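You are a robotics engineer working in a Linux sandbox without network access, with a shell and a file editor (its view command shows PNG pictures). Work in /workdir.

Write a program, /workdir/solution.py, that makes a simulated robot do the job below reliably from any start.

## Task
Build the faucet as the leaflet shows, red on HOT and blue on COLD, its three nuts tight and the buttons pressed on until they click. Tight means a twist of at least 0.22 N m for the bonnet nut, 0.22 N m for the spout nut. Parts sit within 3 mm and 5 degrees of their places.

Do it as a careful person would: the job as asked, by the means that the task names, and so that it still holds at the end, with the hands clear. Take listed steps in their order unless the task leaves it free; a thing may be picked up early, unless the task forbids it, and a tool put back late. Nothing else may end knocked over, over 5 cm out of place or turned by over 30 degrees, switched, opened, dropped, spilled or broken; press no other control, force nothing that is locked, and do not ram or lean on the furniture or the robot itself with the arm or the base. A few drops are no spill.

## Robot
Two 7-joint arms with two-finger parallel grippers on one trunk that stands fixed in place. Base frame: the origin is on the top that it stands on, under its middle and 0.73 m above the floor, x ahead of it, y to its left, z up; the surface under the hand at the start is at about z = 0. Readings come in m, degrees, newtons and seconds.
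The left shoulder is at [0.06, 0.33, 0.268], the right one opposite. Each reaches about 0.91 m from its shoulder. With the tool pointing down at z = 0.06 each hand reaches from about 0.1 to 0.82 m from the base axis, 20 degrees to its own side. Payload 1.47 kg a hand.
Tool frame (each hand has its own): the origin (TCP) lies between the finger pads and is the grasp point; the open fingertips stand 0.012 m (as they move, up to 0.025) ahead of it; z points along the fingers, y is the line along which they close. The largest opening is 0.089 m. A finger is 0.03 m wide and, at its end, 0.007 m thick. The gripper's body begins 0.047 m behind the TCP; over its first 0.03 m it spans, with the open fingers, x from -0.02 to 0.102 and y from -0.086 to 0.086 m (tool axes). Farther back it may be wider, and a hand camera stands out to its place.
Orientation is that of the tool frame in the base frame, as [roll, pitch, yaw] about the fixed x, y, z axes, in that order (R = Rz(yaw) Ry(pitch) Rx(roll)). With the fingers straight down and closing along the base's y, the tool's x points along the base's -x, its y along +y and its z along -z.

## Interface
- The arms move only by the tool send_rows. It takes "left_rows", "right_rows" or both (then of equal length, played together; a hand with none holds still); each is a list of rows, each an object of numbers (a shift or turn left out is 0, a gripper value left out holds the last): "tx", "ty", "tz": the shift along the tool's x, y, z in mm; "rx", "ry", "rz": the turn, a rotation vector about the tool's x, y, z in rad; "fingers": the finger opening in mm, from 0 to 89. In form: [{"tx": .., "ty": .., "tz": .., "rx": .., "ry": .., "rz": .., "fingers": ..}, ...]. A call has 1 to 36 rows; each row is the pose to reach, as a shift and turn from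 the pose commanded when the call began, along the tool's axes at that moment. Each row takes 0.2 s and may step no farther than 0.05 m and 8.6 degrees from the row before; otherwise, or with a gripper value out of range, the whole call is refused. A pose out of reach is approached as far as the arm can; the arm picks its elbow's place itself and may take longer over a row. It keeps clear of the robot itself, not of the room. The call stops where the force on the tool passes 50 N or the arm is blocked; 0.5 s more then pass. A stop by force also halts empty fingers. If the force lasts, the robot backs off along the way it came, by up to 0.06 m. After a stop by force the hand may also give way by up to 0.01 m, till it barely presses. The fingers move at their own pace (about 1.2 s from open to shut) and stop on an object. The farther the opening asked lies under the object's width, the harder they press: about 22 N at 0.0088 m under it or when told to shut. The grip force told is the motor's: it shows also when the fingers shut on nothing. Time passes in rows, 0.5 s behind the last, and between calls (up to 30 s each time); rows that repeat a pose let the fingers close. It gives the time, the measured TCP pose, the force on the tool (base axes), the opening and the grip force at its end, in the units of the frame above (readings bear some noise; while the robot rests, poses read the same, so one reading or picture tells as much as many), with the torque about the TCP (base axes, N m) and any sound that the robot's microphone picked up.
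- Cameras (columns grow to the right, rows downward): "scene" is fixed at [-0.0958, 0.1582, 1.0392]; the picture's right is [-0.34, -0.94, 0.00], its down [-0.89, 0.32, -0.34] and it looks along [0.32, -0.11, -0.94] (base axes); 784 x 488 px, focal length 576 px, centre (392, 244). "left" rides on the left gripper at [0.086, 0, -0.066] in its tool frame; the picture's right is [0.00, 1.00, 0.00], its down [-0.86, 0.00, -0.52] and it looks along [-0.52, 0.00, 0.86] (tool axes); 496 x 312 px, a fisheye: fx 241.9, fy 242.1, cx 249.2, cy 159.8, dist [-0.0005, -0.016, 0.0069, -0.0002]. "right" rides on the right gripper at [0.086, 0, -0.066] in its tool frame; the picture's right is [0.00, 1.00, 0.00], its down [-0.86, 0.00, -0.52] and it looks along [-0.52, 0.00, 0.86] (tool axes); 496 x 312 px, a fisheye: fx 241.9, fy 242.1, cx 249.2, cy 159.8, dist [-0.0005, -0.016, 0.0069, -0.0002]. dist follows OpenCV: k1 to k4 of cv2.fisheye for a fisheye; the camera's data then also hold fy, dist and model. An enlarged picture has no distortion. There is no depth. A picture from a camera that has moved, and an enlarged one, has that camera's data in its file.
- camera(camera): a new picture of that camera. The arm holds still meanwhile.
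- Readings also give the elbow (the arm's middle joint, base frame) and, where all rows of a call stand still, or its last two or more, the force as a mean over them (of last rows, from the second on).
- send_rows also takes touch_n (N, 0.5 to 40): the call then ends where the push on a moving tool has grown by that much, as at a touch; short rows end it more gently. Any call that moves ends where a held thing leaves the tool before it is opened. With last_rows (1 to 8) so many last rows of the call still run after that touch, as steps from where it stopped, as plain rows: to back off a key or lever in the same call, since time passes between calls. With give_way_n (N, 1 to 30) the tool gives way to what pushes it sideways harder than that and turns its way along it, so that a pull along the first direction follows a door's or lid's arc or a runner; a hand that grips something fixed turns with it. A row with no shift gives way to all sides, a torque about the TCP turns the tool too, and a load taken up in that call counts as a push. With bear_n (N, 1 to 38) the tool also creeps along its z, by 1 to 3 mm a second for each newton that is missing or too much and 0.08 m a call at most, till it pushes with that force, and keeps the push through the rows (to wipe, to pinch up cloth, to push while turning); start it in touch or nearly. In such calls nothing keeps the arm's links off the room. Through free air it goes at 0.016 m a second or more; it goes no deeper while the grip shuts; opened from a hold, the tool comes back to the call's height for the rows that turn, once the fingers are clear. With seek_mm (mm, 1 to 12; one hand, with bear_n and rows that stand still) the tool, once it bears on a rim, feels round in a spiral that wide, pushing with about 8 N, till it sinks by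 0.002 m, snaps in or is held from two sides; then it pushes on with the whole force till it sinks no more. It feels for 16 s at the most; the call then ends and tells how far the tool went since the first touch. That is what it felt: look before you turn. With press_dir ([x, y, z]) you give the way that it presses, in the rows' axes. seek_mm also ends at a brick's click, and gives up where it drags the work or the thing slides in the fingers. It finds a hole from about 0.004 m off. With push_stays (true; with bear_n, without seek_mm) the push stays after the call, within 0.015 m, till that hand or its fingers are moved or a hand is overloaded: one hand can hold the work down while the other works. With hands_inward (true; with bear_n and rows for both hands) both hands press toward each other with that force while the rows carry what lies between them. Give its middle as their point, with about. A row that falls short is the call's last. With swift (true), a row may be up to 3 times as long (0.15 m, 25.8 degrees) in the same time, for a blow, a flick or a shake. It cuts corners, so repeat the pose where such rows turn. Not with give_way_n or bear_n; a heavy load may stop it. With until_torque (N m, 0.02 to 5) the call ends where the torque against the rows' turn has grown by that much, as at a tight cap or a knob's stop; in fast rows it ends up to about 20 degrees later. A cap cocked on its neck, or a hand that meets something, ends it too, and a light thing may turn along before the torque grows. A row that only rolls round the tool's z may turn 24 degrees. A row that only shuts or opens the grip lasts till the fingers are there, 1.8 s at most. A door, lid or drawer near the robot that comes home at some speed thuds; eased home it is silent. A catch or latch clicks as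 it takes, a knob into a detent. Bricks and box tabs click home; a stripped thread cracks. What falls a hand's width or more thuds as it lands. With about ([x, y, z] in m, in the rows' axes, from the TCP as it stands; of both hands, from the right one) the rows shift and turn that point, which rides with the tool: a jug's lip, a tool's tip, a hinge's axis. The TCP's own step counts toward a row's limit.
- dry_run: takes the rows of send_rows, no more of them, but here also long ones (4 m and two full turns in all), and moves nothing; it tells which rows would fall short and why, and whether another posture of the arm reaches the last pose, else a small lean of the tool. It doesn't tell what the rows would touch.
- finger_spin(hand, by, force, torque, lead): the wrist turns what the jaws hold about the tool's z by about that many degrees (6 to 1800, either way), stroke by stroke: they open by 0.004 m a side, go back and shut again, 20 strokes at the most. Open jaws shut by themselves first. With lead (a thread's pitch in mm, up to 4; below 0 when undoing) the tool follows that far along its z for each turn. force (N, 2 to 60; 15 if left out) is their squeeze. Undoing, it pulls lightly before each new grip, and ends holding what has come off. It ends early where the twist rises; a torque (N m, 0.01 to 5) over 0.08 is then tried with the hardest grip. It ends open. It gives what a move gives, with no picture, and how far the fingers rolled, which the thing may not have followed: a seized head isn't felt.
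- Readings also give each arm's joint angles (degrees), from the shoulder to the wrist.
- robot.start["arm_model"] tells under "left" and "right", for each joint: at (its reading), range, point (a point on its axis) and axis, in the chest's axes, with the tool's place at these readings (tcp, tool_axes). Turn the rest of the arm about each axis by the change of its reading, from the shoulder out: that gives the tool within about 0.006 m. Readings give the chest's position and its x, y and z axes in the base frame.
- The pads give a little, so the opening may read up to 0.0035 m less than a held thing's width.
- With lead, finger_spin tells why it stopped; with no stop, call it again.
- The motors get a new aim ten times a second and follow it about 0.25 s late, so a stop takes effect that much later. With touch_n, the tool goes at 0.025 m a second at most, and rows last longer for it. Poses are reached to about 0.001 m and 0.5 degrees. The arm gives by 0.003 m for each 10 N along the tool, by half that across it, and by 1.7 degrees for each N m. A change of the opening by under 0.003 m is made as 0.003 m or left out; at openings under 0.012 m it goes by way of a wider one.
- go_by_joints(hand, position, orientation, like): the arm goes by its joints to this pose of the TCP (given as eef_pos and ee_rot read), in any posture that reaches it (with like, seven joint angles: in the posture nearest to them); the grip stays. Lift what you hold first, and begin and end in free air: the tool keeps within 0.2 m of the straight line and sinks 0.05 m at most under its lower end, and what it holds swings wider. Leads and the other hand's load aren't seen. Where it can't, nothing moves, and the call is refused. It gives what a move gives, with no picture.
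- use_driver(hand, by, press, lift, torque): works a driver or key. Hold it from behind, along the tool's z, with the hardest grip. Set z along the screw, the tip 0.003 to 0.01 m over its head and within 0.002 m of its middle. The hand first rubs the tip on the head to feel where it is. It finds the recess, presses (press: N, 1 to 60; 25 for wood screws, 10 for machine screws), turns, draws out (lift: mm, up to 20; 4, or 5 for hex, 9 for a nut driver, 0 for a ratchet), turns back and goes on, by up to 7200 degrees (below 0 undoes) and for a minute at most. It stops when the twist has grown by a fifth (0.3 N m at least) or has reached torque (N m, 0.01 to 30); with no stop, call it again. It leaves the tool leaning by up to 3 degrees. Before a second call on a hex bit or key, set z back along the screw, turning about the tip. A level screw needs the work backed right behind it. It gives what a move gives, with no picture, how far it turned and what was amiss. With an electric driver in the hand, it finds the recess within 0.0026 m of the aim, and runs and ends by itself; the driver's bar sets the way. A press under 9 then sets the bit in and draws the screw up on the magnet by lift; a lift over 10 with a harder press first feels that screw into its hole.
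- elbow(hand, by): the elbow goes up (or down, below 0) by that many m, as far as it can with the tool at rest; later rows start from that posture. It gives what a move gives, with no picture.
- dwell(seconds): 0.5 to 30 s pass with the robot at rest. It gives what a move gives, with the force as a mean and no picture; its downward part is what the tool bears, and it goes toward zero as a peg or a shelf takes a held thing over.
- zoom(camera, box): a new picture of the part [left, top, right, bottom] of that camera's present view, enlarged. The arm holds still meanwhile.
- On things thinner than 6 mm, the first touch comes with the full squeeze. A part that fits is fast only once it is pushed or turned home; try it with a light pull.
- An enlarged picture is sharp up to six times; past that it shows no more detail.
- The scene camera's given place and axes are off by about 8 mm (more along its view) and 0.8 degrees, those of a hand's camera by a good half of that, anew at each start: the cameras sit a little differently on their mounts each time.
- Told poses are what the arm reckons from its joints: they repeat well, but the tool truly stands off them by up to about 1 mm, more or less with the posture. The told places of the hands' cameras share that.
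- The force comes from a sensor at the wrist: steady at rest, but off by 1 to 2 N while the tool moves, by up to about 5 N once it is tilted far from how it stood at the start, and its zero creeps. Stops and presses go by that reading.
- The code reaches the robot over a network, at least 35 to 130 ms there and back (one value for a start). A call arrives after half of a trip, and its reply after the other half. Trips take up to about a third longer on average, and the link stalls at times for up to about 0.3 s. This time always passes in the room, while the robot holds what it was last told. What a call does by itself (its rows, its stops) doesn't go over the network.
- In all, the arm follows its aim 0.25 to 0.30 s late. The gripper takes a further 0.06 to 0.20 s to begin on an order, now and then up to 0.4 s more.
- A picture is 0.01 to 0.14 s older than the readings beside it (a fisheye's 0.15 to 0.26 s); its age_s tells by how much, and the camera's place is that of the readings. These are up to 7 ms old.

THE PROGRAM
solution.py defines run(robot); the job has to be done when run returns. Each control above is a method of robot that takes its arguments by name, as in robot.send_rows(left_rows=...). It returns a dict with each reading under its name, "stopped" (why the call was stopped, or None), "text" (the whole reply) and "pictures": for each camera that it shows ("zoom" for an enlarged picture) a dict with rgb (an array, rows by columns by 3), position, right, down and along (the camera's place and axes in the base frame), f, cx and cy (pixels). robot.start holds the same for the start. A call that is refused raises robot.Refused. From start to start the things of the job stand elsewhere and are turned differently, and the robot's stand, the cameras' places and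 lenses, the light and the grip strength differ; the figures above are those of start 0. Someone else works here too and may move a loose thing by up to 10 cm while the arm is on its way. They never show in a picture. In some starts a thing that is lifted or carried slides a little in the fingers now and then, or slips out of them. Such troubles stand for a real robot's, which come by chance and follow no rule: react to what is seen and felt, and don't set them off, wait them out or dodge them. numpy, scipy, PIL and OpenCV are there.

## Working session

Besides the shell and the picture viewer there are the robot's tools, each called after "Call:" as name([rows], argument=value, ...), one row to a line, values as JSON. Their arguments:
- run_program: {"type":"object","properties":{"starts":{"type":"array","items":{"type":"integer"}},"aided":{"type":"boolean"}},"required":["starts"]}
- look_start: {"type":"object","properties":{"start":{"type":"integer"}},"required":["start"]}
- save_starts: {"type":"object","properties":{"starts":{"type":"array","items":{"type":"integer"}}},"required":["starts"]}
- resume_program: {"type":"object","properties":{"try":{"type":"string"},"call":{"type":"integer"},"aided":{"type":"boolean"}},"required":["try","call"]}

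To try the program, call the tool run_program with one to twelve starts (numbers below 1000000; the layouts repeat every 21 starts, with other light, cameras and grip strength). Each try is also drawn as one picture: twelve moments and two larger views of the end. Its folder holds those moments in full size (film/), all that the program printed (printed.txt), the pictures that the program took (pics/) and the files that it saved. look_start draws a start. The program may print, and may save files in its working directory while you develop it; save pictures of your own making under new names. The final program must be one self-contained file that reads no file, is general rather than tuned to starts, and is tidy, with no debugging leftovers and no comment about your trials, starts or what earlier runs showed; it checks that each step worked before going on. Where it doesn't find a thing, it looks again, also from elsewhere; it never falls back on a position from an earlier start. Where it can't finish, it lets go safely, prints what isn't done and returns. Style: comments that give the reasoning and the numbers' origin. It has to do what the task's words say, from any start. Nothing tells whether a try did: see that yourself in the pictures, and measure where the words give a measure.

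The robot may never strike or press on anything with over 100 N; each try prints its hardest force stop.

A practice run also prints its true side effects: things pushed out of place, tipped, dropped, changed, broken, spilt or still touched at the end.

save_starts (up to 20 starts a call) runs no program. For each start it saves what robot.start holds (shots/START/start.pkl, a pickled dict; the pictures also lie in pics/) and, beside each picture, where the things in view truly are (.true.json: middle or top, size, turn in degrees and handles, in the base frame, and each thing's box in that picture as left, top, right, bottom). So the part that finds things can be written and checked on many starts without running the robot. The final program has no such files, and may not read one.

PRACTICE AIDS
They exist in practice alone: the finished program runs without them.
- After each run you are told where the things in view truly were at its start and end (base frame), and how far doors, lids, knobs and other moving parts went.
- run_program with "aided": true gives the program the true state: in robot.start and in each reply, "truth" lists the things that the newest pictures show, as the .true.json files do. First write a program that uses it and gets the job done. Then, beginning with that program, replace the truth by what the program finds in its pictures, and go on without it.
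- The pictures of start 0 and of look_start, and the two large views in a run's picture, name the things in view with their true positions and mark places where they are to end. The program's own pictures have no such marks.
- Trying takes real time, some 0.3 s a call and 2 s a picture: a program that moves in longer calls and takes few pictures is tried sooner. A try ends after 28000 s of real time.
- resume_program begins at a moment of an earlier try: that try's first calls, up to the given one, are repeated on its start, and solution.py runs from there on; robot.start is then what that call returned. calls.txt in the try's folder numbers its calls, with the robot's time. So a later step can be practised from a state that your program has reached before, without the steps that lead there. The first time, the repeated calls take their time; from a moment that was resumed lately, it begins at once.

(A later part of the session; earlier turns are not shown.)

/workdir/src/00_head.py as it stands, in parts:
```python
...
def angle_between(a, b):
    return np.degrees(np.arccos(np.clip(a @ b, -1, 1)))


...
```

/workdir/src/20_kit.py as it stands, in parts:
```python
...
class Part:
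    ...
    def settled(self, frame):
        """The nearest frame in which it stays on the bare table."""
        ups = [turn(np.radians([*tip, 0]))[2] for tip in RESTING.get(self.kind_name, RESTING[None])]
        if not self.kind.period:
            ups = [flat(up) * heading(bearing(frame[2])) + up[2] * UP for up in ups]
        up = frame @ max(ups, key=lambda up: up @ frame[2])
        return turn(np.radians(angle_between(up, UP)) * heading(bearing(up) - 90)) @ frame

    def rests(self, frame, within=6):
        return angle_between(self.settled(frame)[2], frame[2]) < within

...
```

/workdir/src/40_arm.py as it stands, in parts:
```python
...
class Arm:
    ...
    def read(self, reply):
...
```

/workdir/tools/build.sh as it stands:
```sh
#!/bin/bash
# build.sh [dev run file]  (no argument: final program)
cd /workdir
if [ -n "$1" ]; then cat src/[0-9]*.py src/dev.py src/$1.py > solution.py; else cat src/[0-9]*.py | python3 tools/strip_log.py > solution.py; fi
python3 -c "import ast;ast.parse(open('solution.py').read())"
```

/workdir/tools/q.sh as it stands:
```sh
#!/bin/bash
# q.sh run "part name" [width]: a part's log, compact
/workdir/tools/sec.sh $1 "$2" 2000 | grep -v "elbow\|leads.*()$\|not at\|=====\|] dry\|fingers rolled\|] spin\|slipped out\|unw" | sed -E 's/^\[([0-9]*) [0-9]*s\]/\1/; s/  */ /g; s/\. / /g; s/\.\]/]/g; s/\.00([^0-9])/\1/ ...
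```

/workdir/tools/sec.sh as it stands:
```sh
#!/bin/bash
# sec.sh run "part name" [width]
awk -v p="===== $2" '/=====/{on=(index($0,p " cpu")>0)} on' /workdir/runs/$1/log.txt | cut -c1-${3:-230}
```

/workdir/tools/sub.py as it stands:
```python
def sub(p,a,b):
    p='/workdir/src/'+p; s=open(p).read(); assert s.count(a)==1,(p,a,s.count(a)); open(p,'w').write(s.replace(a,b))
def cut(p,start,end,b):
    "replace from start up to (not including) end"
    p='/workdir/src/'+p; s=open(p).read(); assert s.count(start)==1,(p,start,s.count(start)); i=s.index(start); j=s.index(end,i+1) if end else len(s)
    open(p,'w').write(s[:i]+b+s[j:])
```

Call:
resume_program(try="041_start113", call=163, aided=true)

```text
start 113: the program crashed; ended at 268 s after 10 calls; force stops 0; side effects: none; picture: runs/043_start113/film.png
truly, at the start (base frame, m): cover plate middle [0.165, -0.016, 0.007], turned -110.0 degrees; valve seal middle [0.228, -0.232, 0.007], turned -67.0 degrees; hot cartridge middle [0.182, 0.181, 0.037], turned -100.0 degrees; valve shroud middle [0.287, -0.22, 0.025], turned -74.0 degrees; cross handle middle [0.383, 0.18, 0.008], turned -80.0 degrees; valve seal middle [0.146, -0.282, 0.007], turned -88.0 degrees; cold cartridge middle [0.198, 0.28, 0.037], turned -100.0 degrees; valve shroud middle [0.236, -0.33, 0.025], turned -64.0 degrees; cross handle middle [0.44, 0.273, 0.008], turned -46.0 degrees; spray diverter middle [0.19, 0.231, 0.022], turned -100.0 degrees; bearing ring middle [0.405, -0.223, 0.004], turned -99.0 degrees; swivel spout middle [0.274, 0.4, 0.056], turned -81.0 degrees; bonnet nut middle [0.266, 0.204, 0.009], turned -95.0 degrees; hot button middle [0.302, -0.279, 0.006], turned -116.0 degrees; bonnet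 nut middle [0.264, 0.292, 0.009], turned -103.0 degrees; cold button middle [0.35, -0.255, 0.006], turned -99.0 degrees
truly, at the end (base frame, m): cover plate middle [0.311, -0.001, 0.07], turned -90.0 degrees; valve seal middle [0.228, -0.232, 0.007], turned -67.0 degrees; hot cartridge middle [0.182, 0.181, 0.037], turned -100.0 degrees; cross handle middle [0.383, 0.18, 0.008], turned -80.0 degrees; valve seal middle [0.31, 0.102, 0.111], turned -73.0 degrees; cold cartridge middle [0.198, 0.28, 0.037], turned -100.0 degrees; valve shroud middle [0.236, -0.33, 0.025], turned -64.0 degrees; cross handle middle [0.44, 0.273, 0.008], turned -46.0 degrees; spray diverter middle [0.31, 0.0, 0.116], turned -127.0 degrees; bearing ring middle [0.405, -0.223, 0.004], turned -99.0 degrees; swivel spout middle [0.274, 0.4, 0.056], turned -81.0 degrees; bonnet nut middle [0.266, 0.204, 0.009], turned -95.0 degrees; bonnet nut middle [0.264, 0.292, 0.009], turned -103.0 degrees; spout nut middle [0.427, -0.15, 0.011], turned -71.0 degrees; cartridge holder middle [0.19, 0.231, 0.01], turned -100.0 degrees; spout rest middle [0.273, 0.4, 0.027], turned -81.0 degrees
Traceback (most recent call last):
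  File "solution.py", line 2339, in run
    guarded(go)
    ~~~~~~~^^^^
  File "solution.py", line 2321, in guarded
    try: f()
         ~^^
  File "solution.py", line 2336, in go
    persist("the " + part.name, lambda: job.fit(part), 6)
    ~~~~~~~^^^^^^^^^^^^^^^^^^^^^^^^^^^^^^^^^^^^^^^^^^^^^^
  File "solution.py", line 2230, in persist
    return step()
  File "solution.py", line 2336, in <lambda>
    persist("the " + part.name, lambda: job.fit(part), 6)
                                        ~~~~~~~^^^^^^
  File "solution.py", line 2318, in fit
    save_state(self); log("=====", part.name, "cpu", time.process_time()); return _fit(self, part)
                                                                                  ~~~~^^^^^^^^^^^^
  File "solution.py", line 2200, in fit
    self.find(part)
    ~~~~~~~~~^^^^^^
  File "solution.py", line 1675, in find
    fit = self.inspect(part, spot)
  File "solution.py", line 1632, in inspect
    matches = [(fit, None) for fit in self.bench.matches(part, wide, levels, reach) if fit.score > 0.25]
                                      ~~~~~~~~~~~~~~~~~~^^^^^^^^^^^^^^^^^^^^^^^^^^^
  File "solution.py", line 1391, in matches
    fits = [fit._replace(score=support(views, model, fit, play, part.cell, hidden)) for fit in fits]
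                                                                                               ^^^^
  File "solution.py", line 1389, in <genexpr>
    fits = islice((fit for fit in sorted(fits, key=by_score)[::-1] if self.possible(part, fit, 7)), 40 * len(views))
                                                                      ~~~~~~~~~~~~~^^^^^^^^^^^^^^
  File "solution.py", line 1380, in possible
    bearers = self.things(without=part) + COLUMNS + [TABLE] * part.rests(fit.frame)
                                                    ~~~~~~~~^~~~~~~~~~~~~~~~~~~~~~~
TypeError: can't multiply sequence by non-int of type 'numpy.bool'
```

```bash
cd /workdir; python3 - <<'E'
exec(open('tools/sub.py').read())
sub('20_kit.py',"return angle_between(self.settled(frame)[2], frame[2]) < within","return bool(angle_between(self.settled(frame)[2], frame[2]) < within)")
E
tools/build.sh dev_x; cat /tmp/t8_0.txt
```

```text
023_start0 True 1 yaw 0 82s leafl:77 refit0.63 ring:88,68,53 bonne:90,89,62 butto:89,63,52 butto:83,53,46 seal:90,89,16 cartr:75,19,8 cartr:71,32,21 diver:72 spout:61,0,0 plate:82,53 shrou:74,66,31 handl:60,55,28 spout:55,35,25 | nut [ 451.6 -262.1   -0. ] []
023_start2 True 1 yaw 0 84s leafl:71 refit0.45 ring:95,64,50 bonne:88,85,61 butto:90,72,8 butto:92,51,48 seal:90,89,24 cartr:77,32,13 cartr:72,35,17 diver:75,61 spout:60,39,0 plate:78,43 shrou:71,66,28 handl:59,52,8 spout:60,19,0 | nut [ 478.8 -252.7    0. ] []
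024_start3 True 1 yaw 0 83s leafl:76 refit0.54 ring:95,80,46 bonne:86,85,63 butto:91,64,48 butto:89,54,17 seal:92,90,25 cartr:75,33,3 cartr:77,37,0 diver:73 spout:53,37,33 plate:68,53,51 shrou:71,66,36 handl:53,52,10 spout:59,36,31 | nut [ 515.1 -247.4   -0. ] ['cold handle off 4 yaw -5']
024_start7 True 1 yaw 0 87s leafl:81 refit0.60 ring:93,63,55 bonne:88,83,64 butto:91,63,17 butto:83,67,66 seal:92,87,24 cartr:74,28,7 cartr:69,50,40 diver:70,49 spout:56,39,32 plate:64,42 shrou:73,69,27 handl:59,54,1 spout:56,35,34 | nut [ 465.6 -253.8   -0. ] []
024_start11 True 1 yaw 0 84s leafl:81 refit0.66 ring:94,72,49 bonne:88,86,62 butto:91,70,44 butto:93,48,45 seal:92,90,21 cartr:77,37,4 cartr:72,27,19 diver:71 spout:54,33,2 plate:87,50 shrou:72,67,39 handl:60,56,6 spout:61,34,33 | nut [ 491.8 -251.5   -0. ] []
```

Call:
resume_program(try="041_start113", call=163, aided=true)

```text
start 113: the program ran to its end; ended at 433 s after 117 calls; force stops 0; side effects: none; picture: runs/044_start113/film.png
truly, at the start (base frame, m): cover plate middle [0.165, -0.016, 0.007], turned -110.0 degrees; valve seal middle [0.228, -0.232, 0.007], turned -67.0 degrees; hot cartridge middle [0.182, 0.181, 0.037], turned -100.0 degrees; valve shroud middle [0.287, -0.22, 0.025], turned -74.0 degrees; cross handle middle [0.383, 0.18, 0.008], turned -80.0 degrees; valve seal middle [0.146, -0.282, 0.007], turned -88.0 degrees; cold cartridge middle [0.198, 0.28, 0.037], turned -100.0 degrees; valve shroud middle [0.236, -0.33, 0.025], turned -64.0 degrees; cross handle middle [0.44, 0.273, 0.008], turned -46.0 degrees; spray diverter middle [0.19, 0.231, 0.022], turned -100.0 degrees; bearing ring middle [0.405, -0.223, 0.004], turned -99.0 degrees; swivel spout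 middle [0.274, 0.4, 0.056], turned -81.0 degrees; bonnet nut middle [0.266, 0.204, 0.009], turned -95.0 degrees; hot button middle [0.302, -0.279, 0.006], turned -116.0 degrees; bonnet nut middle [0.264, 0.292, 0.009], turned -103.0 degrees; cold button middle [0.35, -0.255, 0.006], turned -99.0 degrees
truly, at the end (base frame, m): cover plate middle [0.311, -0.001, 0.07], turned -90.0 degrees; hot cartridge middle [0.31, 0.102, 0.119], turned -99.0 degrees; valve shroud middle [0.287, -0.22, 0.025], turned -74.0 degrees; cross handle middle [0.383, 0.18, 0.008], turned -80.0 degrees; cold cartridge middle [0.31, -0.102, 0.119], turned -140.0 degrees; valve shroud middle [0.236, -0.33, 0.025], turned -64.0 degrees; cross handle middle [0.44, 0.273, 0.008], turned -46.0 degrees; spray diverter middle [0.31, 0.0, 0.116], turned -127.0 degrees; bearing ring middle [0.405, -0.223, 0.004], turned -99.0 degrees; swivel spout middle [0.274, 0.4, 0.056], turned -81.0 degrees; bonnet nut middle [0.266, 0.204, 0.009], turned -95.0 degrees; hot button middle [0.302, -0.279, 0.006], turned -116.0 degrees; bonnet nut middle [0.264, 0.292, 0.009], turned -103.0 degrees; cold button middle [0.35, -0.255, 0.006], turned -99.0 degrees; spout nut middle [0.427, -0.15, 0.011], turned -71.0 degrees; garden tank middle [0.317, -0.74, 0.036], turned -90.0 degrees
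```

```bash
cd /workdir; tools/q.sh 044_start113 "hot seal" 170; cat runs/044_start113/printed.txt
```

```text
167 bore 0.83 0.72 (([228 -232 7] 0 -67 0) ([310 102 111] 97 -73 38))
176 inspect [310 103 77] 0.74 -> 0.77 [310 103 111] tilt 37 (([228 -232 7] 0 -67 0) ([310 102 111] 97 -73 38))
178 plan right ([307 95 217] 68 0 -0) end None pitch 37 18
181 look 0.66 [308 100 106] off [-0 1.2 0.3] yaw -93 -87
184 gripped 16 23 [0.3 -0.1 0.2]
189 set down [421 -325 6.7] [0.8 0.1 0.9] [-0.1 0.2 0.7]
200 inspect [425 -324 0] 0.89 -> 0.87 [418 -326 7.1] tilt 0 (([228 -232 7] 0 -67 0) ([418 -327 7] 0 -139 0))
202 plan right ([418 -326 103] -0.53 0 0) end 0 pitch 0 41
205 look 0.86 [419 -326 0.6] off [0.6 0.4 0.6] yaw -0.53 -0.53
208 gripped 16 22 [-0.2 0 0.6]
212 in hand 0.34 shift [0.1 1.1 -0.5] gap 16 TRUE shift [-1.8 0.1 0] tilt 0
214 lowered [0.4 0 101] force [-0.2 0 0] (60 0.30 -0.10) TRUE shift [-1.7 -0.2 0.4] tilt 0
218 bore 0.97 0 (([228 -232 7] 0 -67 0) ([311 102 80] 73 -73 0))
```

```bash
cd /workdir; tools/build.sh dev_run; rm -rf old/src7; cp -r src old/src7; cat /tmp/t8_0.txt | cut -c1-400 | tail -2; (timeout 1500 python3 tools/t8.py 1 > /tmp/t8_1.txt 2>&1 &)
```

```text
024_start11 True 1 yaw 0 84s leafl:81 refit0.66 ring:94,72,49 bonne:88,86,62 butto:91,70,44 butto:93,48,45 seal:92,90,21 cartr:77,37,4 cartr:72,27,19 diver:71 spout:54,33,2 plate:87,50 shrou:72,67,39 handl:60,56,6 spout:61,34,33 | nut [ 491.8 -251.5   -0. ] []
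024_start15 True 1 yaw 0 83s leafl:78 refit0.51 ring:95,72,50 bonne:87,85,56 butto:91,66,47 butto:91,64,42 seal:91,91,25 cartr:74,15,4 cartr:73,46,34 diver:78 spout:52,34,0 plate:75,54,51 shrou:72,65,0 handl:55,49,4 spout:56,37,35 | nut [ 443.6 -247.     0. ] ['cold handle off 5 yaw 5']
```

Call:
run_program(starts=[114,115,116,117,118,119,120,121,122,123,124,105], aided=true)

```text
start 114: the program ran to its end; ended at 1261 s after 526 calls; force stops 0; side effects: none; picture: runs/045_start114/film.png
truly, at the start (base frame, m): cover plate middle [0.225, -0.013, 0.007], turned -98.0 degrees; valve seal middle [0.066, -0.123, 0.007], turned -67.0 degrees; hot cartridge middle [0.171, 0.208, 0.037], turned -89.0 degrees; valve shroud middle [0.267, -0.191, 0.025], turned -100.0 degrees; cross handle middle [0.391, 0.147, 0.008], turned -99.0 degrees; valve seal middle [0.075, -0.198, 0.007], turned -105.0 degrees; cold cartridge middle [0.169, 0.308, 0.037], turned -89.0 degrees; valve shroud middle [0.211, -0.329, 0.025], turned -83.0 degrees; cross handle middle [0.396, 0.288, 0.008], turned -65.0 degrees; spray diverter middle [0.17, 0.258, 0.022], turned -89.0 degrees; bearing ring middle [0.429, -0.33, 0.004], turned -91.0 degrees; swivel spout middle [0.389, 0.406, 0.056], turned -79.0 degrees; bonnet nut middle [0.264, 0.211, 0.009], turned -63.0 degrees; hot button middle [0.355, -0.247, 0.006], turned -115.0 degrees; bonnet nut middle [0.266, 0.32, 0.009], turned -83.0 degrees; cold button middle [0.444, -0.118, 0.006], turned -118.0 degrees
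truly, at the end (base frame, m): cover plate middle [0.311, 0.0, 0.07], turned -90.0 degrees; valve seal middle [0.311, 0.101, 0.08], turned -60.0 degrees; hot cartridge middle [0.31, 0.102, 0.119], turned -88.0 degrees; valve shroud middle [0.31, -0.101, 0.102], turned -90.0 degrees; cross handle middle [0.311, -0.102, 0.135], turned 180.0 degrees; valve seal middle [0.309, -0.102, 0.08], turned -124.0 degrees; cold cartridge middle [0.31, -0.102, 0.119], turned -134.0 degrees; valve shroud middle [0.31, 0.103, 0.102], turned -23.0 degrees; cross handle middle [0.31, 0.102, 0.135], turned -89.0 degrees; spray diverter middle [0.31, 0.0, 0.116], turned -134.0 degrees; bearing ring middle [0.31, 0.0, 0.081], turned 27.0 degrees; swivel spout middle [0.228, 0.0, 0.127], turned -90.0 degrees; bonnet nut middle [0.31, -0.102, 0.109], turned 129.0 degrees; hot button middle [0.31, 0.102, 0.149], turned -72.0 degrees; bonnet nut middle [0.31, 0.102, 0.109], turned -133.0 degrees; cold button middle [0.31, -0.102, 0.149], turned -117.0 degrees
Trouble with the hot seal: it slipped out of the fingers
The faucet is built.

start 115: the program ran to its end; ended at 1750 s after 655 calls; force stops 0; side effects: none; picture: runs/045_start115/film.png
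truly, at the start (base frame, m): cover plate middle [0.184, 0.014, 0.007], turned -69.0 degrees; valve seal middle [0.169, -0.211, 0.007], turned -114.0 degrees; hot cartridge middle [0.166, 0.199, 0.037], turned -102.0 degrees; valve shroud middle [0.263, -0.17, 0.025], turned -100.0 degrees; cross handle middle [0.352, 0.201, 0.008], turned -55.0 degrees; valve seal middle [0.114, -0.237, 0.007], turned -62.0 degrees; cold cartridge middle [0.186, 0.297, 0.037], turned -102.0 degrees; valve shroud middle [0.282, -0.323, 0.025], turned -79.0 degrees; cross handle middle [0.358, 0.307, 0.008], turned -10.0 degrees; spray diverter middle [0.176, 0.248, 0.022], turned -102.0 degrees; bearing ring middle [0.46, -0.296, 0.004], turned -63.0 degrees; swivel spout middle [0.282, 0.407, 0.056], turned -88.0 degrees; bonnet nut middle [0.262, 0.208, 0.009], turned -88.0 degrees; hot button middle [0.34, -0.283, 0.006], turned -67.0 degrees; bonnet nut middle [0.257, 0.284, 0.009], turned -91.0 degrees; cold button middle [0.283, -0.233, 0.006], turned -64.0 degrees
truly, at the end (base frame, m): cover plate middle [0.31, -0.001, 0.07], turned -90.0 degrees; valve seal middle [0.31, -0.101, 0.08], turned -130.0 degrees; hot cartridge middle [0.31, 0.102, 0.119], turned -102.0 degrees; valve shroud middle [0.31, -0.102, 0.102], turned 36.0 degrees; cross handle middle [0.31, 0.102, 0.135], turned 180.0 degrees; valve seal middle [0.311, 0.102, 0.08], turned -59.0 degrees; cold cartridge middle [0.311, -0.102, 0.119], turned -143.0 degrees; valve shroud middle [0.311, 0.103, 0.102], turned -19.0 degrees; cross handle middle [0.311, -0.102, 0.135], turned -91.0 degrees; spray diverter middle [0.309, 0.0, 0.116], turned -143.0 degrees; bearing ring middle [0.31, 0.0, 0.081],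 turned -14.0 degrees; swivel spout middle [0.228, -0.002, 0.127], turned -89.0 degrees; bonnet nut middle [0.31, 0.102, 0.109], turned -118.0 degrees; hot button middle [0.31, 0.102, 0.149], turned -15.0 degrees; bonnet nut middle [0.31, -0.102, 0.109], turned -153.0 degrees; cold button middle [0.311, -0.102, 0.149], turned -45.0 degrees
Trouble with the hot seal: it slipped out of the fingers
Trouble with the spout: the fingers met something on their way to it
Trouble with the spout: it does not go onto its post
Trouble with the spout: it slipped out of the fingers
The faucet is built.

start 116: the program ran to its end; ended at 1190 s after 458 calls; force stops 0; side effects: none; picture: runs/045_start116/film.png
truly, at the start (base frame, m): cover plate middle [0.233, -0.071, 0.007], turned -87.0 degrees; valve seal middle [0.157, -0.131, 0.007], turned -82.0 degrees; hot cartridge middle [0.196, 0.134, 0.037], turned -87.0 degrees; valve shroud middle [0.333, -0.258, 0.025], turned -101.0 degrees; cross handle middle [0.466, 0.142, 0.008], turned -90.0 degrees; valve seal middle [0.275, -0.288, 0.007], turned -81.0 degrees; cold cartridge middle [0.19, 0.233, 0.037], turned -87.0 degrees; valve shroud middle [0.318, -0.368, 0.025], turned -108.0 degrees; cross handle middle [0.441, 0.243, 0.008], turned -29.0 degrees; spray diverter middle [0.193, 0.183, 0.022], turned -87.0 degrees; bearing ring middle [0.561, -0.313, 0.004], turned -78.0 degrees; swivel spout middle [0.427, 0.359, 0.056], turned -108.0 degrees; bonnet nut middle [0.311, 0.15, 0.009], turned -107.0 degrees; hot button middle [0.45, -0.351, 0.006], turned -106.0 degrees; bonnet nut middle [0.263, 0.221, 0.009], turned -71.0 degrees; cold button middle [0.473, -0.172, 0.006], turned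 -73.0 degrees
truly, at the end (base frame, m): cover plate middle [0.36, -0.05, 0.07], turned -90.0 degrees; valve seal middle [0.36, 0.051, 0.08], turned -90.0 degrees; hot cartridge middle [0.36, 0.052, 0.119], turned -71.0 degrees; valve shroud middle [0.36, -0.152, 0.102], turned -71.0 degrees; cross handle middle [0.36, -0.152, 0.135], turned 180.0 degrees; valve seal middle [0.36, -0.152, 0.08], turned -54.0 degrees; cold cartridge middle [0.361, -0.152, 0.119], turned -115.0 degrees; valve shroud middle [0.36, 0.052, 0.102], turned -48.0 degrees; cross handle middle [0.36, 0.052, 0.135], turned -90.0 degrees; spray diverter middle [0.36, -0.05, 0.116], turned -87.0 degrees; bearing ring middle [0.36, -0.05, 0.081], turned -5.0 degrees; swivel spout middle [0.278, -0.048, 0.127], turned -92.0 degrees; bonnet nut middle [0.36, -0.152, 0.109], turned -146.0 degrees; hot button middle [0.36, 0.052, 0.149], turned -50.0 degrees; bonnet nut middle [0.36, 0.052, 0.109], turned -104.0 degrees; cold button middle [0.361, -0.152, 0.149], turned -13.0 degrees
The faucet is built.

start 117: the program ran to its end; ended at 1271 s after 535 calls; force stops 0; side effects: none; picture: runs/045_start117/film.png
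truly, at the start (base frame, m): cover plate middle [0.228, -0.184, 0.007], turned -86.0 degrees; valve seal middle [0.198, -0.347, 0.007], turned -79.0 degrees; hot cartridge middle [0.168, 0.026, 0.037], turned -56.0 degrees; valve shroud middle [0.337, -0.352, 0.025], turned -73.0 degrees; cross handle middle [0.426, 0.059, 0.008], turned -82.0 degrees; valve seal middle [0.166, -0.393, 0.007], turned -90.0 degrees; cold cartridge middle [0.113, 0.109, 0.037], turned -56.0 degrees; valve shroud middle [0.304, -0.438, 0.025], turned -74.0 degrees; cross handle middle [0.43, 0.154, 0.008], turned -46.0 degrees; spray diverter middle [0.141, 0.067, 0.022], turned -56.0 degrees; bearing ring middle [0.468, -0.428, 0.004], turned -72.0 degrees; swivel spout middle [0.227, 0.246, 0.056], turned -80.0 degrees; bonnet nut middle [0.324, 0.05, 0.009], turned -82.0 degrees; hot button middle [0.376, -0.427, 0.006], turned -89.0 degrees; bonnet nut middle [0.308, 0.132, 0.009], turned -117.0 degrees; cold button middle [0.482, -0.333, 0.006], turned -96.0 degrees
truly, at the end (base frame, m): cover plate middle [0.36, -0.15, 0.07], turned -90.0 degrees; valve seal middle [0.36, -0.252, 0.08], turned 1.0 degrees; hot cartridge middle [0.361, -0.048, 0.119], turned -86.0 degrees; valve shroud middle [0.36, -0.047, 0.102], turned 17.0 degrees; cross handle middle [0.36, -0.048, 0.135], turned -90.0 degrees; valve seal middle [0.36, -0.048, 0.08], turned 91.0 degrees; cold cartridge middle [0.36, -0.252, 0.119], turned -41.0 degrees; valve shroud middle [0.36, -0.252, 0.102], turned 1.0 degrees; cross handle middle [0.36, -0.252, 0.135], turned -91.0 degrees; spray diverter middle [0.36, -0.149, 0.116], turned -103.0 degrees; bearing ring middle [0.36, -0.15, 0.081], turned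 -13.0 degrees; swivel spout middle [0.278, -0.148, 0.127], turned -91.0 degrees; bonnet nut middle [0.36, -0.252, 0.109], turned -130.0 degrees; hot button middle [0.361, -0.048, 0.149], turned -30.0 degrees; bonnet nut middle [0.36, -0.048, 0.109], turned -152.0 degrees; cold button middle [0.36, -0.252, 0.151], turned -35.0 degrees
The faucet is built.

start 118: the program ran to its end; ended at 1277 s after 522 calls; force stops 0; side effects: none; picture: runs/045_start118/film.png
truly, at the start (base frame, m): cover plate middle [0.242, -0.062, 0.007], turned -107.0 degrees; valve seal middle [0.147, -0.176, 0.007], turned -79.0 degrees; hot cartridge middle [0.175, 0.118, 0.037], turned -120.0 degrees; valve shroud middle [0.324, -0.255, 0.025], turned -124.0 degrees; cross handle middle [0.367, 0.142, 0.008], turned -88.0 degrees; valve seal middle [0.308, -0.351, 0.007], turned -111.0 degrees; cold cartridge middle [0.225, 0.205, 0.037], turned -120.0 degrees; valve shroud middle [0.184, -0.25, 0.025], turned -105.0 degrees; cross handle middle [0.395, 0.25, 0.008], turned -47.0 degrees; spray diverter middle [0.2, 0.162, 0.022], turned -120.0 degrees; bearing ring middle [0.498, -0.37, 0.004], turned -89.0 degrees; swivel spout middle [0.278, 0.375, 0.056], turned -80.0 degrees; bonnet nut middle [0.301, 0.153, 0.009], turned -98.0 degrees; hot button middle [0.516, -0.28, 0.006], turned -90.0 degrees; bonnet nut middle [0.302, 0.217, 0.009], turned -76.0 degrees; cold button middle [0.385, -0.304, 0.006], turned -85.0 degrees
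truly, at the end (base frame, m): cover plate middle [0.36, -0.049, 0.07], turned -90.0 degrees; valve seal middle [0.36, -0.153, 0.08], turned -88.0 degrees; hot cartridge middle [0.36, 0.052, 0.119], turned -105.0 degrees; valve shroud middle [0.361, 0.052, 0.102], turned -92.0 degrees; cross handle middle [0.36, -0.152, 0.135], turned -90.0 degrees; valve seal middle [0.359, 0.052, 0.08], turned -52.0 degrees; cold cartridge middle [0.36, -0.152, 0.119], turned -140.0 degrees; valve shroud middle [0.36, -0.152, 0.102], turned -90.0 degrees; cross handle middle [0.36, 0.052, 0.135], turned -90.0 degrees; spray diverter middle [0.36, -0.05, 0.116], turned -121.0 degrees; bearing ring middle [0.36, -0.051, 0.081], turned 24.0 degrees; swivel spout middle [0.278, -0.048, 0.127], turned -92.0 degrees; bonnet nut middle [0.36, -0.152, 0.109], turned -135.0 degrees; hot button middle [0.36, 0.052, 0.151], turned -45.0 degrees; bonnet nut middle [0.36, 0.052, 0.109], turned -133.0 degrees; cold button middle [0.36, -0.152, 0.151], turned -40.0 degrees
Trouble with the hot bonnet nut: the fingers did not close on it
Trouble with the cold bonnet nut: it slipped out of the fingers
The faucet is built.

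start 119: the program ran to its end; ended at 1625 s after 591 calls; force stops 0; side effects: none; picture: runs/045_start119/film.png
truly, at the start (base frame, m): cover plate middle [0.226, 0.063, 0.007], turned -71.0 degrees; valve seal middle [0.252, -0.138, 0.007], turned -63.0 degrees; hot cartridge middle [0.257, 0.249, 0.037], turned -83.0 degrees; valve shroud middle [0.317, -0.137, 0.025], turned -83.0 degrees; cross handle middle [0.453, 0.168, 0.008], turned -61.0 degrees; valve seal middle [0.162, -0.105, 0.007], turned -73.0 degrees; cold cartridge middle [0.244, 0.348, 0.037], turned -83.0 degrees; valve shroud middle [0.338, -0.217, 0.025], turned -58.0 degrees; cross handle middle [0.449, 0.294, 0.008], turned -30.0 degrees; spray diverter middle [0.251, 0.298, 0.022], turned -83.0 degrees; bearing ring middle [0.56, -0.216, 0.004], turned -122.0 degrees; swivel spout middle [0.22, 0.459, 0.056], turned -65.0 degrees; bonnet nut middle [0.325, 0.255, 0.009], turned -90.0 degrees; hot button middle [0.43, -0.249, 0.006], turned -104.0 degrees; bonnet nut middle [0.321, 0.347, 0.009], turned -92.0 degrees; cold button middle [0.531, -0.101, 0.006], turned -94.0 degrees
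truly, at the end (base frame, m): cover plate middle [0.36, 0.051, 0.07], turned -90.0 degrees; valve seal middle [0.359, -0.052, 0.08], turned -57.0 degrees; hot cartridge middle [0.36, 0.152, 0.119], turned -97.0 degrees; valve shroud middle [0.36, -0.051, 0.102], turned -78.0 degrees; cross handle middle [0.36, -0.052, 0.135], turned -180.0 degrees; valve seal middle [0.36, 0.151, 0.08], turned -32.0 degrees; cold cartridge middle [0.36, -0.052, 0.119], turned -138.0 degrees; valve shroud middle [0.36, 0.152, 0.102], turned -24.0 degrees; cross handle middle [0.36, 0.152, 0.135], turned -90.0 degrees; spray diverter middle [0.36, 0.05, 0.116], turned -126.0 degrees; bearing ring middle [0.36, 0.05, 0.081], turned -87.0 degrees; swivel spout middle [0.278, 0.053, 0.127], turned -92.0 degrees; bonnet nut middle [0.36, -0.052, 0.109], turned -143.0 degrees; hot button middle [0.36, 0.152, 0.149], turned -58.0 degrees; bonnet nut middle [0.36, 0.152, 0.109], turned -154.0 degrees; cold button middle [0.36, -0.052, 0.149], turned -84.0 degrees
Trouble with the spout: the fingers met something on their way to it
The faucet is built.

start 120: the simulator could not run this start; take another

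start 121: the program ran to its end; ended at 556 s after 411 calls; force stops 0; side effects: none; picture: runs/045_start121/film.png
truly, at the start (base frame, m): cover plate middle [0.251, -0.031, 0.007], turned -85.0 degrees; valve seal middle [0.245, -0.246, 0.007], turned -124.0 degrees; hot cartridge middle [0.143, 0.008, 0.037], turned -73.0 degrees; valve shroud middle [0.304, -0.264, 0.025], turned -99.0 degrees; cross handle middle [0.465, 0.147, 0.008], turned -106.0 degrees; valve seal middle [0.13, -0.254, 0.007], turned -57.0 degrees; cold cartridge middle [0.114, 0.104, 0.037], turned -73.0 degrees; valve shroud middle [0.246, -0.366, 0.025], turned -93.0 degrees; cross handle middle [0.395, 0.268, 0.008], turned -67.0 degrees; spray diverter middle [0.128, 0.056, 0.022], turned -73.0 degrees; bearing ring middle [0.512, -0.349, 0.004], turned -79.0 degrees; swivel spout middle [0.278, 0.369, 0.056], turned -80.0 degrees; bonnet nut middle [0.321, 0.174, 0.009], turned -86.0 degrees; hot button middle [0.433, -0.345, 0.006], turned -74.0 degrees; bonnet nut middle [0.217, 0.244, 0.009], turned -62.0 degrees; cold button middle [0.461, -0.18, 0.006], turned -64.0 degrees
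truly, at the end (base frame, m): cover plate middle [0.361, -0.05, 0.07], turned -90.0 degrees; valve seal middle [0.359, 0.053, 0.08], turned -89.0 degrees; hot cartridge middle [0.143, 0.008, 0.037], turned -73.0 degrees; valve shroud middle [0.304, -0.264, 0.025], turned -99.0 degrees; cross handle middle [0.465, 0.147, 0.008], turned -106.0 degrees; valve seal middle [0.126, -0.285, 0.007], turned -52.0 degrees; cold cartridge middle [0.114, 0.104, 0.037], turned -73.0 degrees; valve shroud middle [0.246, -0.366, 0.025], turned -93.0 degrees; cross handle middle [0.395, 0.268, 0.008], turned -67.0 degrees; spray diverter middle [0.359, -0.05, 0.116], turned -49.0 degrees; bearing ring middle [0.512, -0.349, 0.004], turned -79.0 degrees; swivel spout middle [0.278, 0.369, 0.056], turned -80.0 degrees; bonnet nut middle [0.321, 0.174, 0.009], turned -86.0 degrees; hot button middle [0.433, -0.345, 0.006], turned -74.0 degrees; bonnet nut middle [0.217, 0.244, 0.009], turned -62.0 degrees; cold button middle [0.461, -0.18, 0.006], turned -64.0 degrees
Trouble with the cold seal: it slipped out of the fingers
Trouble with the cold seal: no hand can get there
Trouble with the cold seal: no hand can get there
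Trouble with the cold seal: no hand can get there
Trouble with the cold seal: no hand can get there
Trouble with the cold seal: no hand can get there
Trouble with the cold seal: no hand can get there
Trouble with the cold seal: no hand can get there
Trouble with the cold seal: no hand can get there
Trouble with the cold seal: no hand can get there
Giving up: 10 attempts at the cold seal have failed
Not done: cold seal, hot cartridge, cold cartridge, ring, hot bonnet nut, cold bonnet nut, spout, hot shroud, cold shroud, spout nut, hot handle, cold handle, hot button, cold button

start 122: the program ran to its end; ended at 1101 s after 449 calls; force stops 0; side effects: none; picture: runs/045_start122/film.png
truly, at the start (base frame, m): cover plate middle [0.244, -0.085, 0.007], turned -113.0 degrees; valve seal middle [0.118, -0.145, 0.007], turned -103.0 degrees; hot cartridge middle [0.25, 0.155, 0.037], turned -62.0 degrees; valve shroud middle [0.44, -0.119, 0.025], turned -122.0 degrees; cross handle middle [0.408, 0.156, 0.008], turned -77.0 degrees; valve seal middle [0.356, -0.299, 0.007], turned -113.0 degrees; cold cartridge middle [0.203, 0.243, 0.037], turned -62.0 degrees; valve shroud middle [0.179, -0.27, 0.025], turned -110.0 degrees; cross handle middle [0.352, 0.246, 0.008], turned -46.0 degrees; spray diverter middle [0.227, 0.199, 0.022], turned -62.0 degrees; bearing ring middle [0.577, -0.252, 0.004], turned -87.0 degrees; swivel spout middle [0.356, 0.361, 0.056], turned -95.0 degrees; bonnet nut middle [0.251, 0.086, 0.009], turned -86.0 degrees; hot button middle [0.351, -0.363, 0.006], turned -89.0 degrees; bonnet nut middle [0.325, 0.152, 0.009], turned -111.0 degrees; cold button middle [0.42, -0.282, 0.006], turned -97.0 degrees
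truly, at the end (base frame, m): cover plate middle [0.36, -0.051, 0.07], turned -90.0 degrees; valve seal middle [0.359, 0.052, 0.08], turned -122.0 degrees; hot cartridge middle [0.36, 0.052, 0.119], turned -62.0 degrees; valve shroud middle [0.361, 0.052, 0.102], turned -152.0 degrees; cross handle middle [0.361, 0.052, 0.135], turned -90.0 degrees; valve seal middle [0.359, -0.152, 0.08], turned -61.0 degrees; cold cartridge middle [0.36, -0.152, 0.119], turned -87.0 degrees; valve shroud middle [0.36, -0.152, 0.102], turned -95.0 degrees; cross handle middle [0.36, -0.152, 0.135], turned -90.0 degrees; spray diverter middle [0.36, -0.05, 0.116], turned -76.0 degrees; bearing ring middle [0.36, -0.05, 0.081], turned 47.0 degrees; swivel spout middle [0.278, -0.048, 0.127], turned -92.0 degrees; bonnet nut middle [0.36, 0.052, 0.109], turned -107.0 degrees; hot button middle [0.36, 0.052, 0.149], turned -28.0 degrees; bonnet nut middle [0.36, -0.152, 0.109], turned -150.0 degrees; cold button middle [0.36, -0.152, 0.149], turned -52.0 degrees
The faucet is built.

start 123: the program ran to its end; ended at 1722 s after 649 calls; force stops 0; side effects: none; picture: runs/045_start123/film.png
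truly, at the start (base frame, m): cover plate middle [0.209, 0.015, 0.007], turned -80.0 degrees; valve seal middle [0.154, -0.173, 0.007], turned -68.0 degrees; hot cartridge middle [0.099, 0.129, 0.037], turned -77.0 degrees; valve shroud middle [0.283, -0.183, 0.025], turned -92.0 degrees; cross handle middle [0.365, 0.193, 0.008], turned -49.0 degrees; valve seal middle [0.2, -0.179, 0.007], turned -84.0 degrees; cold cartridge middle [0.077, 0.227, 0.037], turned -77.0 degrees; valve shroud middle [0.326, -0.339, 0.025], turned -86.0 degrees; cross handle middle [0.274, 0.228, 0.008], turned -72.0 degrees; spray diverter middle [0.088, 0.178, 0.022], turned -77.0 degrees; bearing ring middle [0.388, -0.325, 0.004], turned -92.0 degrees; swivel spout middle [0.363, 0.381, 0.056], turned -87.0 degrees; bonnet nut middle [0.198, 0.219, 0.009], turned -116.0 degrees; hot button middle [0.277, -0.244, 0.006], turned -67.0 degrees; bonnet nut middle [0.213, 0.309, 0.009], turned -94.0 degrees; cold button middle [0.396, -0.237, 0.006], turned -89.0 degrees
truly, at the end (base frame, m): cover plate middle [0.31, -0.001, 0.07], turned -90.0 degrees; valve seal middle [0.309, -0.102, 0.08], turned -93.0 degrees; hot cartridge middle [0.31, 0.102, 0.119], turned -47.0 degrees; valve shroud middle [0.309, -0.102, 0.102], turned -81.0 degrees; cross handle middle [0.31, -0.102, 0.135], turned -90.0 degrees; valve seal middle [0.31, 0.103, 0.08], turned -35.0 degrees; cold cartridge middle [0.31, -0.102, 0.119], turned -57.0 degrees; valve shroud middle [0.309, 0.102, 0.102], turned -26.0 degrees; cross handle middle [0.31, 0.102, 0.135], turned -92.0 degrees; spray diverter middle [0.31, 0.001, 0.116], turned -56.0 degrees; bearing ring middle [0.31, 0.0, 0.081], turned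 -49.0 degrees; swivel spout middle [0.228, 0.003, 0.127], turned -93.0 degrees; bonnet nut middle [0.31, 0.102, 0.109], turned -166.0 degrees; hot button middle [0.31, 0.102, 0.149], turned -23.0 degrees; bonnet nut middle [0.31, -0.102, 0.109], turned -151.0 degrees; cold button middle [0.31, -0.102, 0.149], turned -44.0 degrees
Trouble with the hot handle: it slipped out of the fingers
Trouble with the hot handle: it is not on its post
The faucet is built.

start 124: the program ran to its end; ended at 1337 s after 549 calls; force stops 2, the hardest at 58 N; side effects: none; picture: runs/045_start124/film.png
truly, at the start (base frame, m): cover plate middle [0.197, 0.021, 0.007], turned -75.0 degrees; valve seal middle [0.189, -0.139, 0.007], turned -105.0 degrees; hot cartridge middle [0.044, 0.095, 0.037], turned -116.0 degrees; valve shroud middle [0.265, -0.201, 0.025], turned -81.0 degrees; cross handle middle [0.406, 0.159, 0.008], turned -58.0 degrees; valve seal middle [0.097, -0.235, 0.007], turned -107.0 degrees; cold cartridge middle [0.088, 0.184, 0.037], turned -116.0 degrees; valve shroud middle [0.119, -0.16, 0.025], turned -73.0 degrees; cross handle middle [0.405, 0.263, 0.008], turned -19.0 degrees; spray diverter middle [0.066, 0.139, 0.022], turned -116.0 degrees; bearing ring middle [0.38, -0.343, 0.004], turned -58.0 degrees; swivel spout middle [0.398, 0.423, 0.056], turned -88.0 degrees; bonnet nut middle [0.258, 0.197, 0.009], turned -94.0 degrees; hot button middle [0.422, -0.194, 0.006], turned -85.0 degrees; bonnet nut middle [0.226, 0.283, 0.009], turned -81.0 degrees; cold button middle [0.338, -0.197, 0.006], turned -115.0 degrees
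truly, at the end (base frame, m): cover plate middle [0.31, -0.001, 0.07], turned -90.0 degrees; valve seal middle [0.31, 0.102, 0.08], turned -100.0 degrees; valve shroud middle [0.31, -0.102, 0.102], turned -66.0 degrees; cross handle middle [0.31, -0.103, 0.135], turned -92.0 degrees; cold cartridge middle [0.31, -0.102, 0.119], turned -96.0 degrees; valve shroud middle [0.31, 0.102, 0.102], turned -83.0 degrees; cross handle middle [0.309, 0.103, 0.135], turned -90.0 degrees; spray diverter middle [0.31, 0.0, 0.116], turned -89.0 degrees; bearing ring middle [0.31, 0.0, 0.081], turned -4.0 degrees; swivel spout middle [0.228, 0.003, 0.127], turned -92.0 degrees; bonnet nut middle [0.31, 0.102, 0.109], turned -119.0 degrees; hot button middle [0.31, 0.103, 0.149], turned -48.0 degrees; bonnet nut middle [0.31, -0.102, 0.109], turned -137.0 degrees; cold button middle [0.31, -0.102, 0.151], turned -99.0 degrees; spout nut middle [0.31, 0.0, 0.128], turned -82.0 degrees; garden tank middle [0.318, -0.74, 0.036], turned -90.0 degrees
Trouble with the cold seal: stopped in row 35 (right hand): the force on the tool passed its limit at 50 N (the readings are from after the stop); the commanded pose is now the measured one
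Trouble with the cold seal: the arm fell short of its goal
Trouble with the cold seal: stopped in row 4 (right hand): the force on the tool passed its limit at 58 N (the readings are from after the stop); the commanded pose is now the measured one
Trouble with the cold bonnet nut: the fingers did not close on it
Trouble with the spout: the fingers met something on their way to it
The faucet is built.

start 105: the program did not end by itself; ended at 127 s after 105 calls; force stops 0; side effects: none; picture: runs/045_start105/film.png
truly, at the start (base frame, m): cover plate middle [0.233, -0.082, 0.007], turned -91.0 degrees; valve seal middle [0.166, -0.141, 0.007], turned -103.0 degrees; hot cartridge middle [0.175, 0.144, 0.037], turned -92.0 degrees; valve shroud middle [0.324, -0.246, 0.025], turned -92.0 degrees; cross handle middle [0.406, 0.142, 0.008], turned -70.0 degrees; valve seal middle [0.246, -0.346, 0.007], turned -120.0 degrees; cold cartridge middle [0.179, 0.244, 0.037], turned -92.0 degrees; valve shroud middle [0.332, -0.381, 0.025], turned -93.0 degrees; cross handle middle [0.383, 0.272, 0.008], turned -47.0 degrees; spray diverter middle [0.177, 0.194, 0.022], turned -92.0 degrees; bearing ring middle [0.52, -0.258, 0.004], turned -72.0 degrees; swivel spout middle [0.395, 0.381, 0.056], turned -101.0 degrees; bonnet nut middle [0.251, 0.164, 0.009], turned -97.0 degrees; hot button middle [0.39, -0.373, 0.006], turned -124.0 degrees; bonnet nut middle [0.315, 0.174, 0.009], turned -68.0 degrees; cold button middle [0.398, -0.217, 0.006], turned -121.0 degrees
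truly, at the end (base frame, m): cover plate middle [0.233, -0.082, 0.007], turned -91.0 degrees; valve seal middle [0.166, -0.141, 0.007], turned -103.0 degrees; hot cartridge middle [0.175, 0.144, 0.037], turned -92.0 degrees; valve shroud middle [0.324, -0.246, 0.025], turned -92.0 degrees; cross handle middle [0.406, 0.142, 0.008], turned -70.0 degrees; valve seal middle [0.246, -0.346, 0.007], turned -120.0 degrees; cold cartridge middle [0.179, 0.244, 0.037], turned -92.0 degrees; valve shroud middle [0.332, -0.381, 0.025], turned -93.0 degrees; cross handle middle [0.383, 0.272, 0.008], turned -47.0 degrees; spray diverter middle [0.177, 0.194, 0.022], turned -92.0 degrees; bearing ring middle [0.52, -0.258, 0.004], turned -72.0 degrees; swivel spout middle [0.395, 0.381, 0.056], turned -101.0 degrees; bonnet nut middle [0.251, 0.164, 0.009], turned -97.0 degrees; hot button middle [0.39, -0.373, 0.006], turned -124.0 degrees; bonnet nut middle [0.315, 0.174, 0.009], turned -68.0 degrees; cold button middle [0.398, -0.217, 0.006], turned -121.0 degrees
```

```bash
cd /workdir; cat /tmp/t8_1.txt | sed 's/.*| nut/nut/' ; echo; tail -5 runs/045_start105/calls.txt; tail -5 runs/045_start105/log.txt | cut -c1-200; cat runs/045_start105/printed.txt; ls -la --time-style=full-iso runs/045_start105 | head -20; ls -ld --time-style=full-iso runs/045*
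```

```text
nut [ 432.8 -214.3   -0. ] []
nut [ 491.7 -188.5   -0. ] []
nut [ 408.3 -189.9   -0. ] ['hot handle off 3 yaw -6', 'cold handle off 5 yaw -5']
nut [ 421.9 -210.5    0. ] ['cold handle off 7 yaw 5']
nut [ 416.2 -215.4    0. ] ['cold handle off 6 yaw -5']

101 124.0 s send_rows
102 124.1 s zoom
103 124.3 s dry_run
104 126.4 s send_rows
105 126.5 s zoom
[105 126s] found button red (0.90 0.65 0.50 0.45 0.36 0.14)
[105 126s] found seal black (0.93 0.92 0.32 0.20 0.14 0.12)
[105 126s] found cartridge blue (0.76 0.31 0.30 0.03 0.00 0.00)
[105 126s] found cartridge red (0.77 0.17 0.07 0.05 0.01 0.00)
[105 126s] found diverter white (0.67)
total 14056
drwxr-xr-x   4 agent agent     4096 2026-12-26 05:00:04.737907100 +0000 .
drwxr-xr-x 100 agent agent     4096 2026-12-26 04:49:26.157876572 +0000 ..
-rw-r--r--   1 agent agent     1819 1970-01-01 00:00:00.000000000 +0000 calls.txt
drwxr-xr-x   2 agent agent     4096 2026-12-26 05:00:03.681907050 +0000 film
-rw-r--r--   1 agent agent  1716096 1970-01-01 00:00:00.000000000 +0000 film.png
-rw-r--r--   1 agent agent 12517500 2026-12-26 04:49:24.637876499 +0000 kept.pkl
-rw-r--r--   1 agent agent     2471 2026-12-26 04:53:56.017889473 +0000 log.txt
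drwxr-xr-x   2 agent agent     4096 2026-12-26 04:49:24.468597681 +0000 pics
-rw-r--r--   1 agent agent        0 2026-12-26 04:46:22.761867804 +0000 printed.txt
-rw-r--r--   1 agent agent   128404 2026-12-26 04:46:22.428620721 +0000 solution.py
drwxr-xr-x 4 agent agent 4096 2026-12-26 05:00:04.737907100 +0000 runs/045_start105
drwxr-xr-x 4 agent agent 4096 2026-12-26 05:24:06.413976021 +0000 runs/045_start114
drwxr-xr-x 4 agent agent 4096 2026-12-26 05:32:45.342000829 +0000 runs/045_start115
drwxr-xr-x 4 agent agent 4096 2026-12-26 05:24:09.677976177 +0000 runs/045_start116
drwxr-xr-x 4 agent agent 4096 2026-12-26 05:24:14.009976384 +0000 runs/045_start117
drwxr-xr-x 4 agent agent 4096 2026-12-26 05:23:08.749973265 +0000 runs/045_start118
drwxr-xr-x 4 agent agent 4096 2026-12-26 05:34:27.894005732 +0000 runs/045_start119
drwxr-xr-x 4 agent agent 4096 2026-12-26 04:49:34.965876993 +0000 runs/045_start120
drwxr-xr-x 4 agent agent 4096 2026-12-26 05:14:11.737947592 +0000 runs/045_start121
drwxr-xr-x 4 agent agent 4096 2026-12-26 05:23:02.965972988 +0000 runs/045_start122
drwxr-xr-x 4 agent agent 4096 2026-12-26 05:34:05.766004674 +0000 runs/045_start123
drwxr-xr-x 4 agent agent 4096 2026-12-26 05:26:38.709983302 +0000 runs/045_start124
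```

```bash
cd /workdir; tools/q.sh 045_start121 "cold seal" 170 | head -40; echo; tools/q.sh 045_start124 "cold seal" 220
```

```text
162 plan right ([160 -221 96] 45 -32 0) end 0 pitch 32 5
165 look 0.81 [130 -252 0.5] off [1.6 0 0.5] yaw 0 0.00
168 gripped 16 28 [-1 -0.4 0.3]
173 reply (stopped in row 1 (right hand): the held thing left the tool)
173 DROPPED [133 -247 29] ([138 -243 64] 44 -32 0.18)
183 inspect [133 -247 0] 0.82 -> 0.65 [126 -284 6.5] tilt 0.77 (([359 53 80] 73 -89 0) ([126 -285 7] 0 -52 180))
200 PRINT Trouble with the: no hand can get there
209 inspect [126 -284 0] 0.83 -> 0.63 [126 -283 6.7] tilt 0.60 (([359 53 80] 73 -89 0) ([126 -285 7] 0 -52 180))
227 PRINT Trouble with the: no hand can get there
237 inspect [126 -283 0] 0.86 -> 0.86 [126 -284 6.6] tilt 0.97 (([359 53 80] 73 -89 0) ([126 -285 7] 0 -52 180))
253 PRINT Trouble with the: no hand can get there
262 inspect [126 -284 0] 0.85 -> 0.85 [126 -284 6.7] tilt 0 (([359 53 80] 73 -89 0) ([126 -285 7] 0 -52 180))
278 PRINT Trouble with the: no hand can get there
287 inspect [126 -284 0] 0.82 -> 0.76 [127 -283 6.8] tilt 0 (([359 53 80] 73 -89 0) ([126 -285 7] 0 -52 180))
303 PRINT Trouble with the: no hand can get there
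312 inspect [127 -283 0] 0.84 -> 0.74 [126 -283 6.5] tilt 1.52 (([359 53 80] 73 -89 0) ([126 -285 7] 0 -52 180))
330 PRINT Trouble with the: no hand can get there
339 inspect [126 -283 0] 0.89 -> 0.78 [126 -283 6.9] tilt 1.37 (([359 53 80] 73 -89 0) ([126 -285 7] 0 -52 180))
357 PRINT Trouble with the: no hand can get there
366 inspect [126 -283 0] 0.82 -> 0.74 [127 -283 7] tilt 0.19 (([359 53 80] 73 -89 0) ([126 -285 7] 0 -52 180))
384 PRINT Trouble with the: no hand can get there
393 inspect [127 -283 0] 0.82 -> 0.63 [127 -283 6.8] tilt 0.73 (([359 53 80] 73 -89 0) ([126 -285 7] 0 -52 180))
411 PRINT Trouble with the: no hand can get there
411 PRINT Giving up: 10 attempts at the have failed
411 PRINT Not done:, hot cartridge, cold cartridge, ring, hot bonnet nut, cold bonnet nut, spout, hot shroud, cold shroud, spout nut, hot handle, cold handle, hot button,

167 plan right ([137 -195 90] 45 -40 0) end 0 pitch 40 4
170 look 0.78 [99 -233 0.5] off [2.1 1.7 0.5] yaw 0 0.00
173 gripped 15 27 [0.8 0.5 1.8]
177 reply (stopped in row 35 (right hand): the force on the tool passed its limit at 50 N (the readings are from after the stop))
177 short [-0.6 0.7 -10] [-32 0.8 -3.1 149 25 60 20]
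177 PRINT Trouble with the: stopped in row 35 (right hand): the force on the tool passed its limit at 50 N (the readings are from after the stop); the commanded pose is now the measured one
180 short [-3.2 2.8 -6.1] [-32 2.3 -3.5 149 26 60 19]
181 short [-3 3.3 -5.7] [-32 2.3 -3.8 149 26 60 19]
181 PRINT Trouble with the: the arm fell short of its goal
184 reply (stopped in row 4 (right hand): the force on the tool passed its limit at 58 N (the readings are from after the stop))
184 short [-2.6 3.4 -8.7] [-32 2.9 -4.2 148 26 62 19]
184 PRINT Trouble with the: stopped in row 4 (right hand): the force on the tool passed its limit at 58 N (the readings are from after the stop); the commanded pose is now the measured one
189 set down [300 -400 6] [0.6 -0.6 6] [1.5 -1.4 0.6]
200 inspect [300 -400 0] 0.87 -> 0.92 [300 -403 7.3] tilt 0 (([310 102 80] 73 -100 0) ([299 -404 7] 0 134 0))
202 plan right ([300 -403 103] -15 0 0) end 0 pitch 0 26
205 look 0.92 [300 -403 0.6] off [0.5 -0.1 0.6] yaw -0.27 -0.27
208 gripped 16 26 [0.3 -0.3 0.3]
213 in hand 0.26 shift [-0.4 0.5 0.4] gap 16 TRUE shift [-1.2 -1.1 -0.2] tilt 1
215 lowered [-0.5 0.7 102] force [-0.8 -0.9 3.3] (45 0 -0) TRUE shift [-1 -1.2 -0] tilt 1
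219 bore 1 0 (([310 102 80] 73 -100 0) ([311 -102 80] 73 -156 0))
```

```bash
cd /workdir; free -m; nproc; cat /sys/fs/cgroup/memory.max /sys/fs/cgroup/memory.peak /sys/fs/cgroup/memory.events 2>/dev/null; dmesg 2>/dev/null | tail -5; df -h /workdir /tmp | cat; du -sh runs; wc -l /tmp/t8_1.txt; grep -h "===== plate" runs/045*/log.txt; grep -h "===== cold button" runs/045*/log.txt
```

```text
               total        used        free      shared  buff/cache   available
Mem:            3984         367        3293          13         560        3617
Swap:              0           0           0
2
Filesystem      Size  Used Avail Use% Mounted on
/dev/vda        252G  6.6G   75G   9% /
/dev/vda        252G  6.6G   75G   9% /
5.1G	runs
5 /tmp/t8_1.txt
[110 130s] ===== plate cpu 133.69
[104 126s] ===== plate cpu 134.13
[108 127s] ===== plate cpu 128.90
[106 134s] ===== plate cpu 121.59
[107 120s] ===== plate cpu 133.26
[106 122s] ===== plate cpu 128.43
[103 123s] ===== plate cpu 124.27
[103 123s] ===== plate cpu 129.46
[110 137s] ===== plate cpu 134.53
[108 129s] ===== plate cpu 130.39
[504 1220s] ===== cold button cpu 161.05
[635 1711s] ===== cold button cpu 391.07
[436 1148s] ===== cold button cpu 148.01
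[514 1230s] ===== cold button cpu 151.22
[501 1240s] ===== cold button cpu 180.90
[568 1584s] ===== cold button cpu 526.12
[428 1064s] ===== cold button cpu 147.44
[625 1675s] ===== cold button cpu 369.23
[529 1300s] ===== cold button cpu 190.19
```

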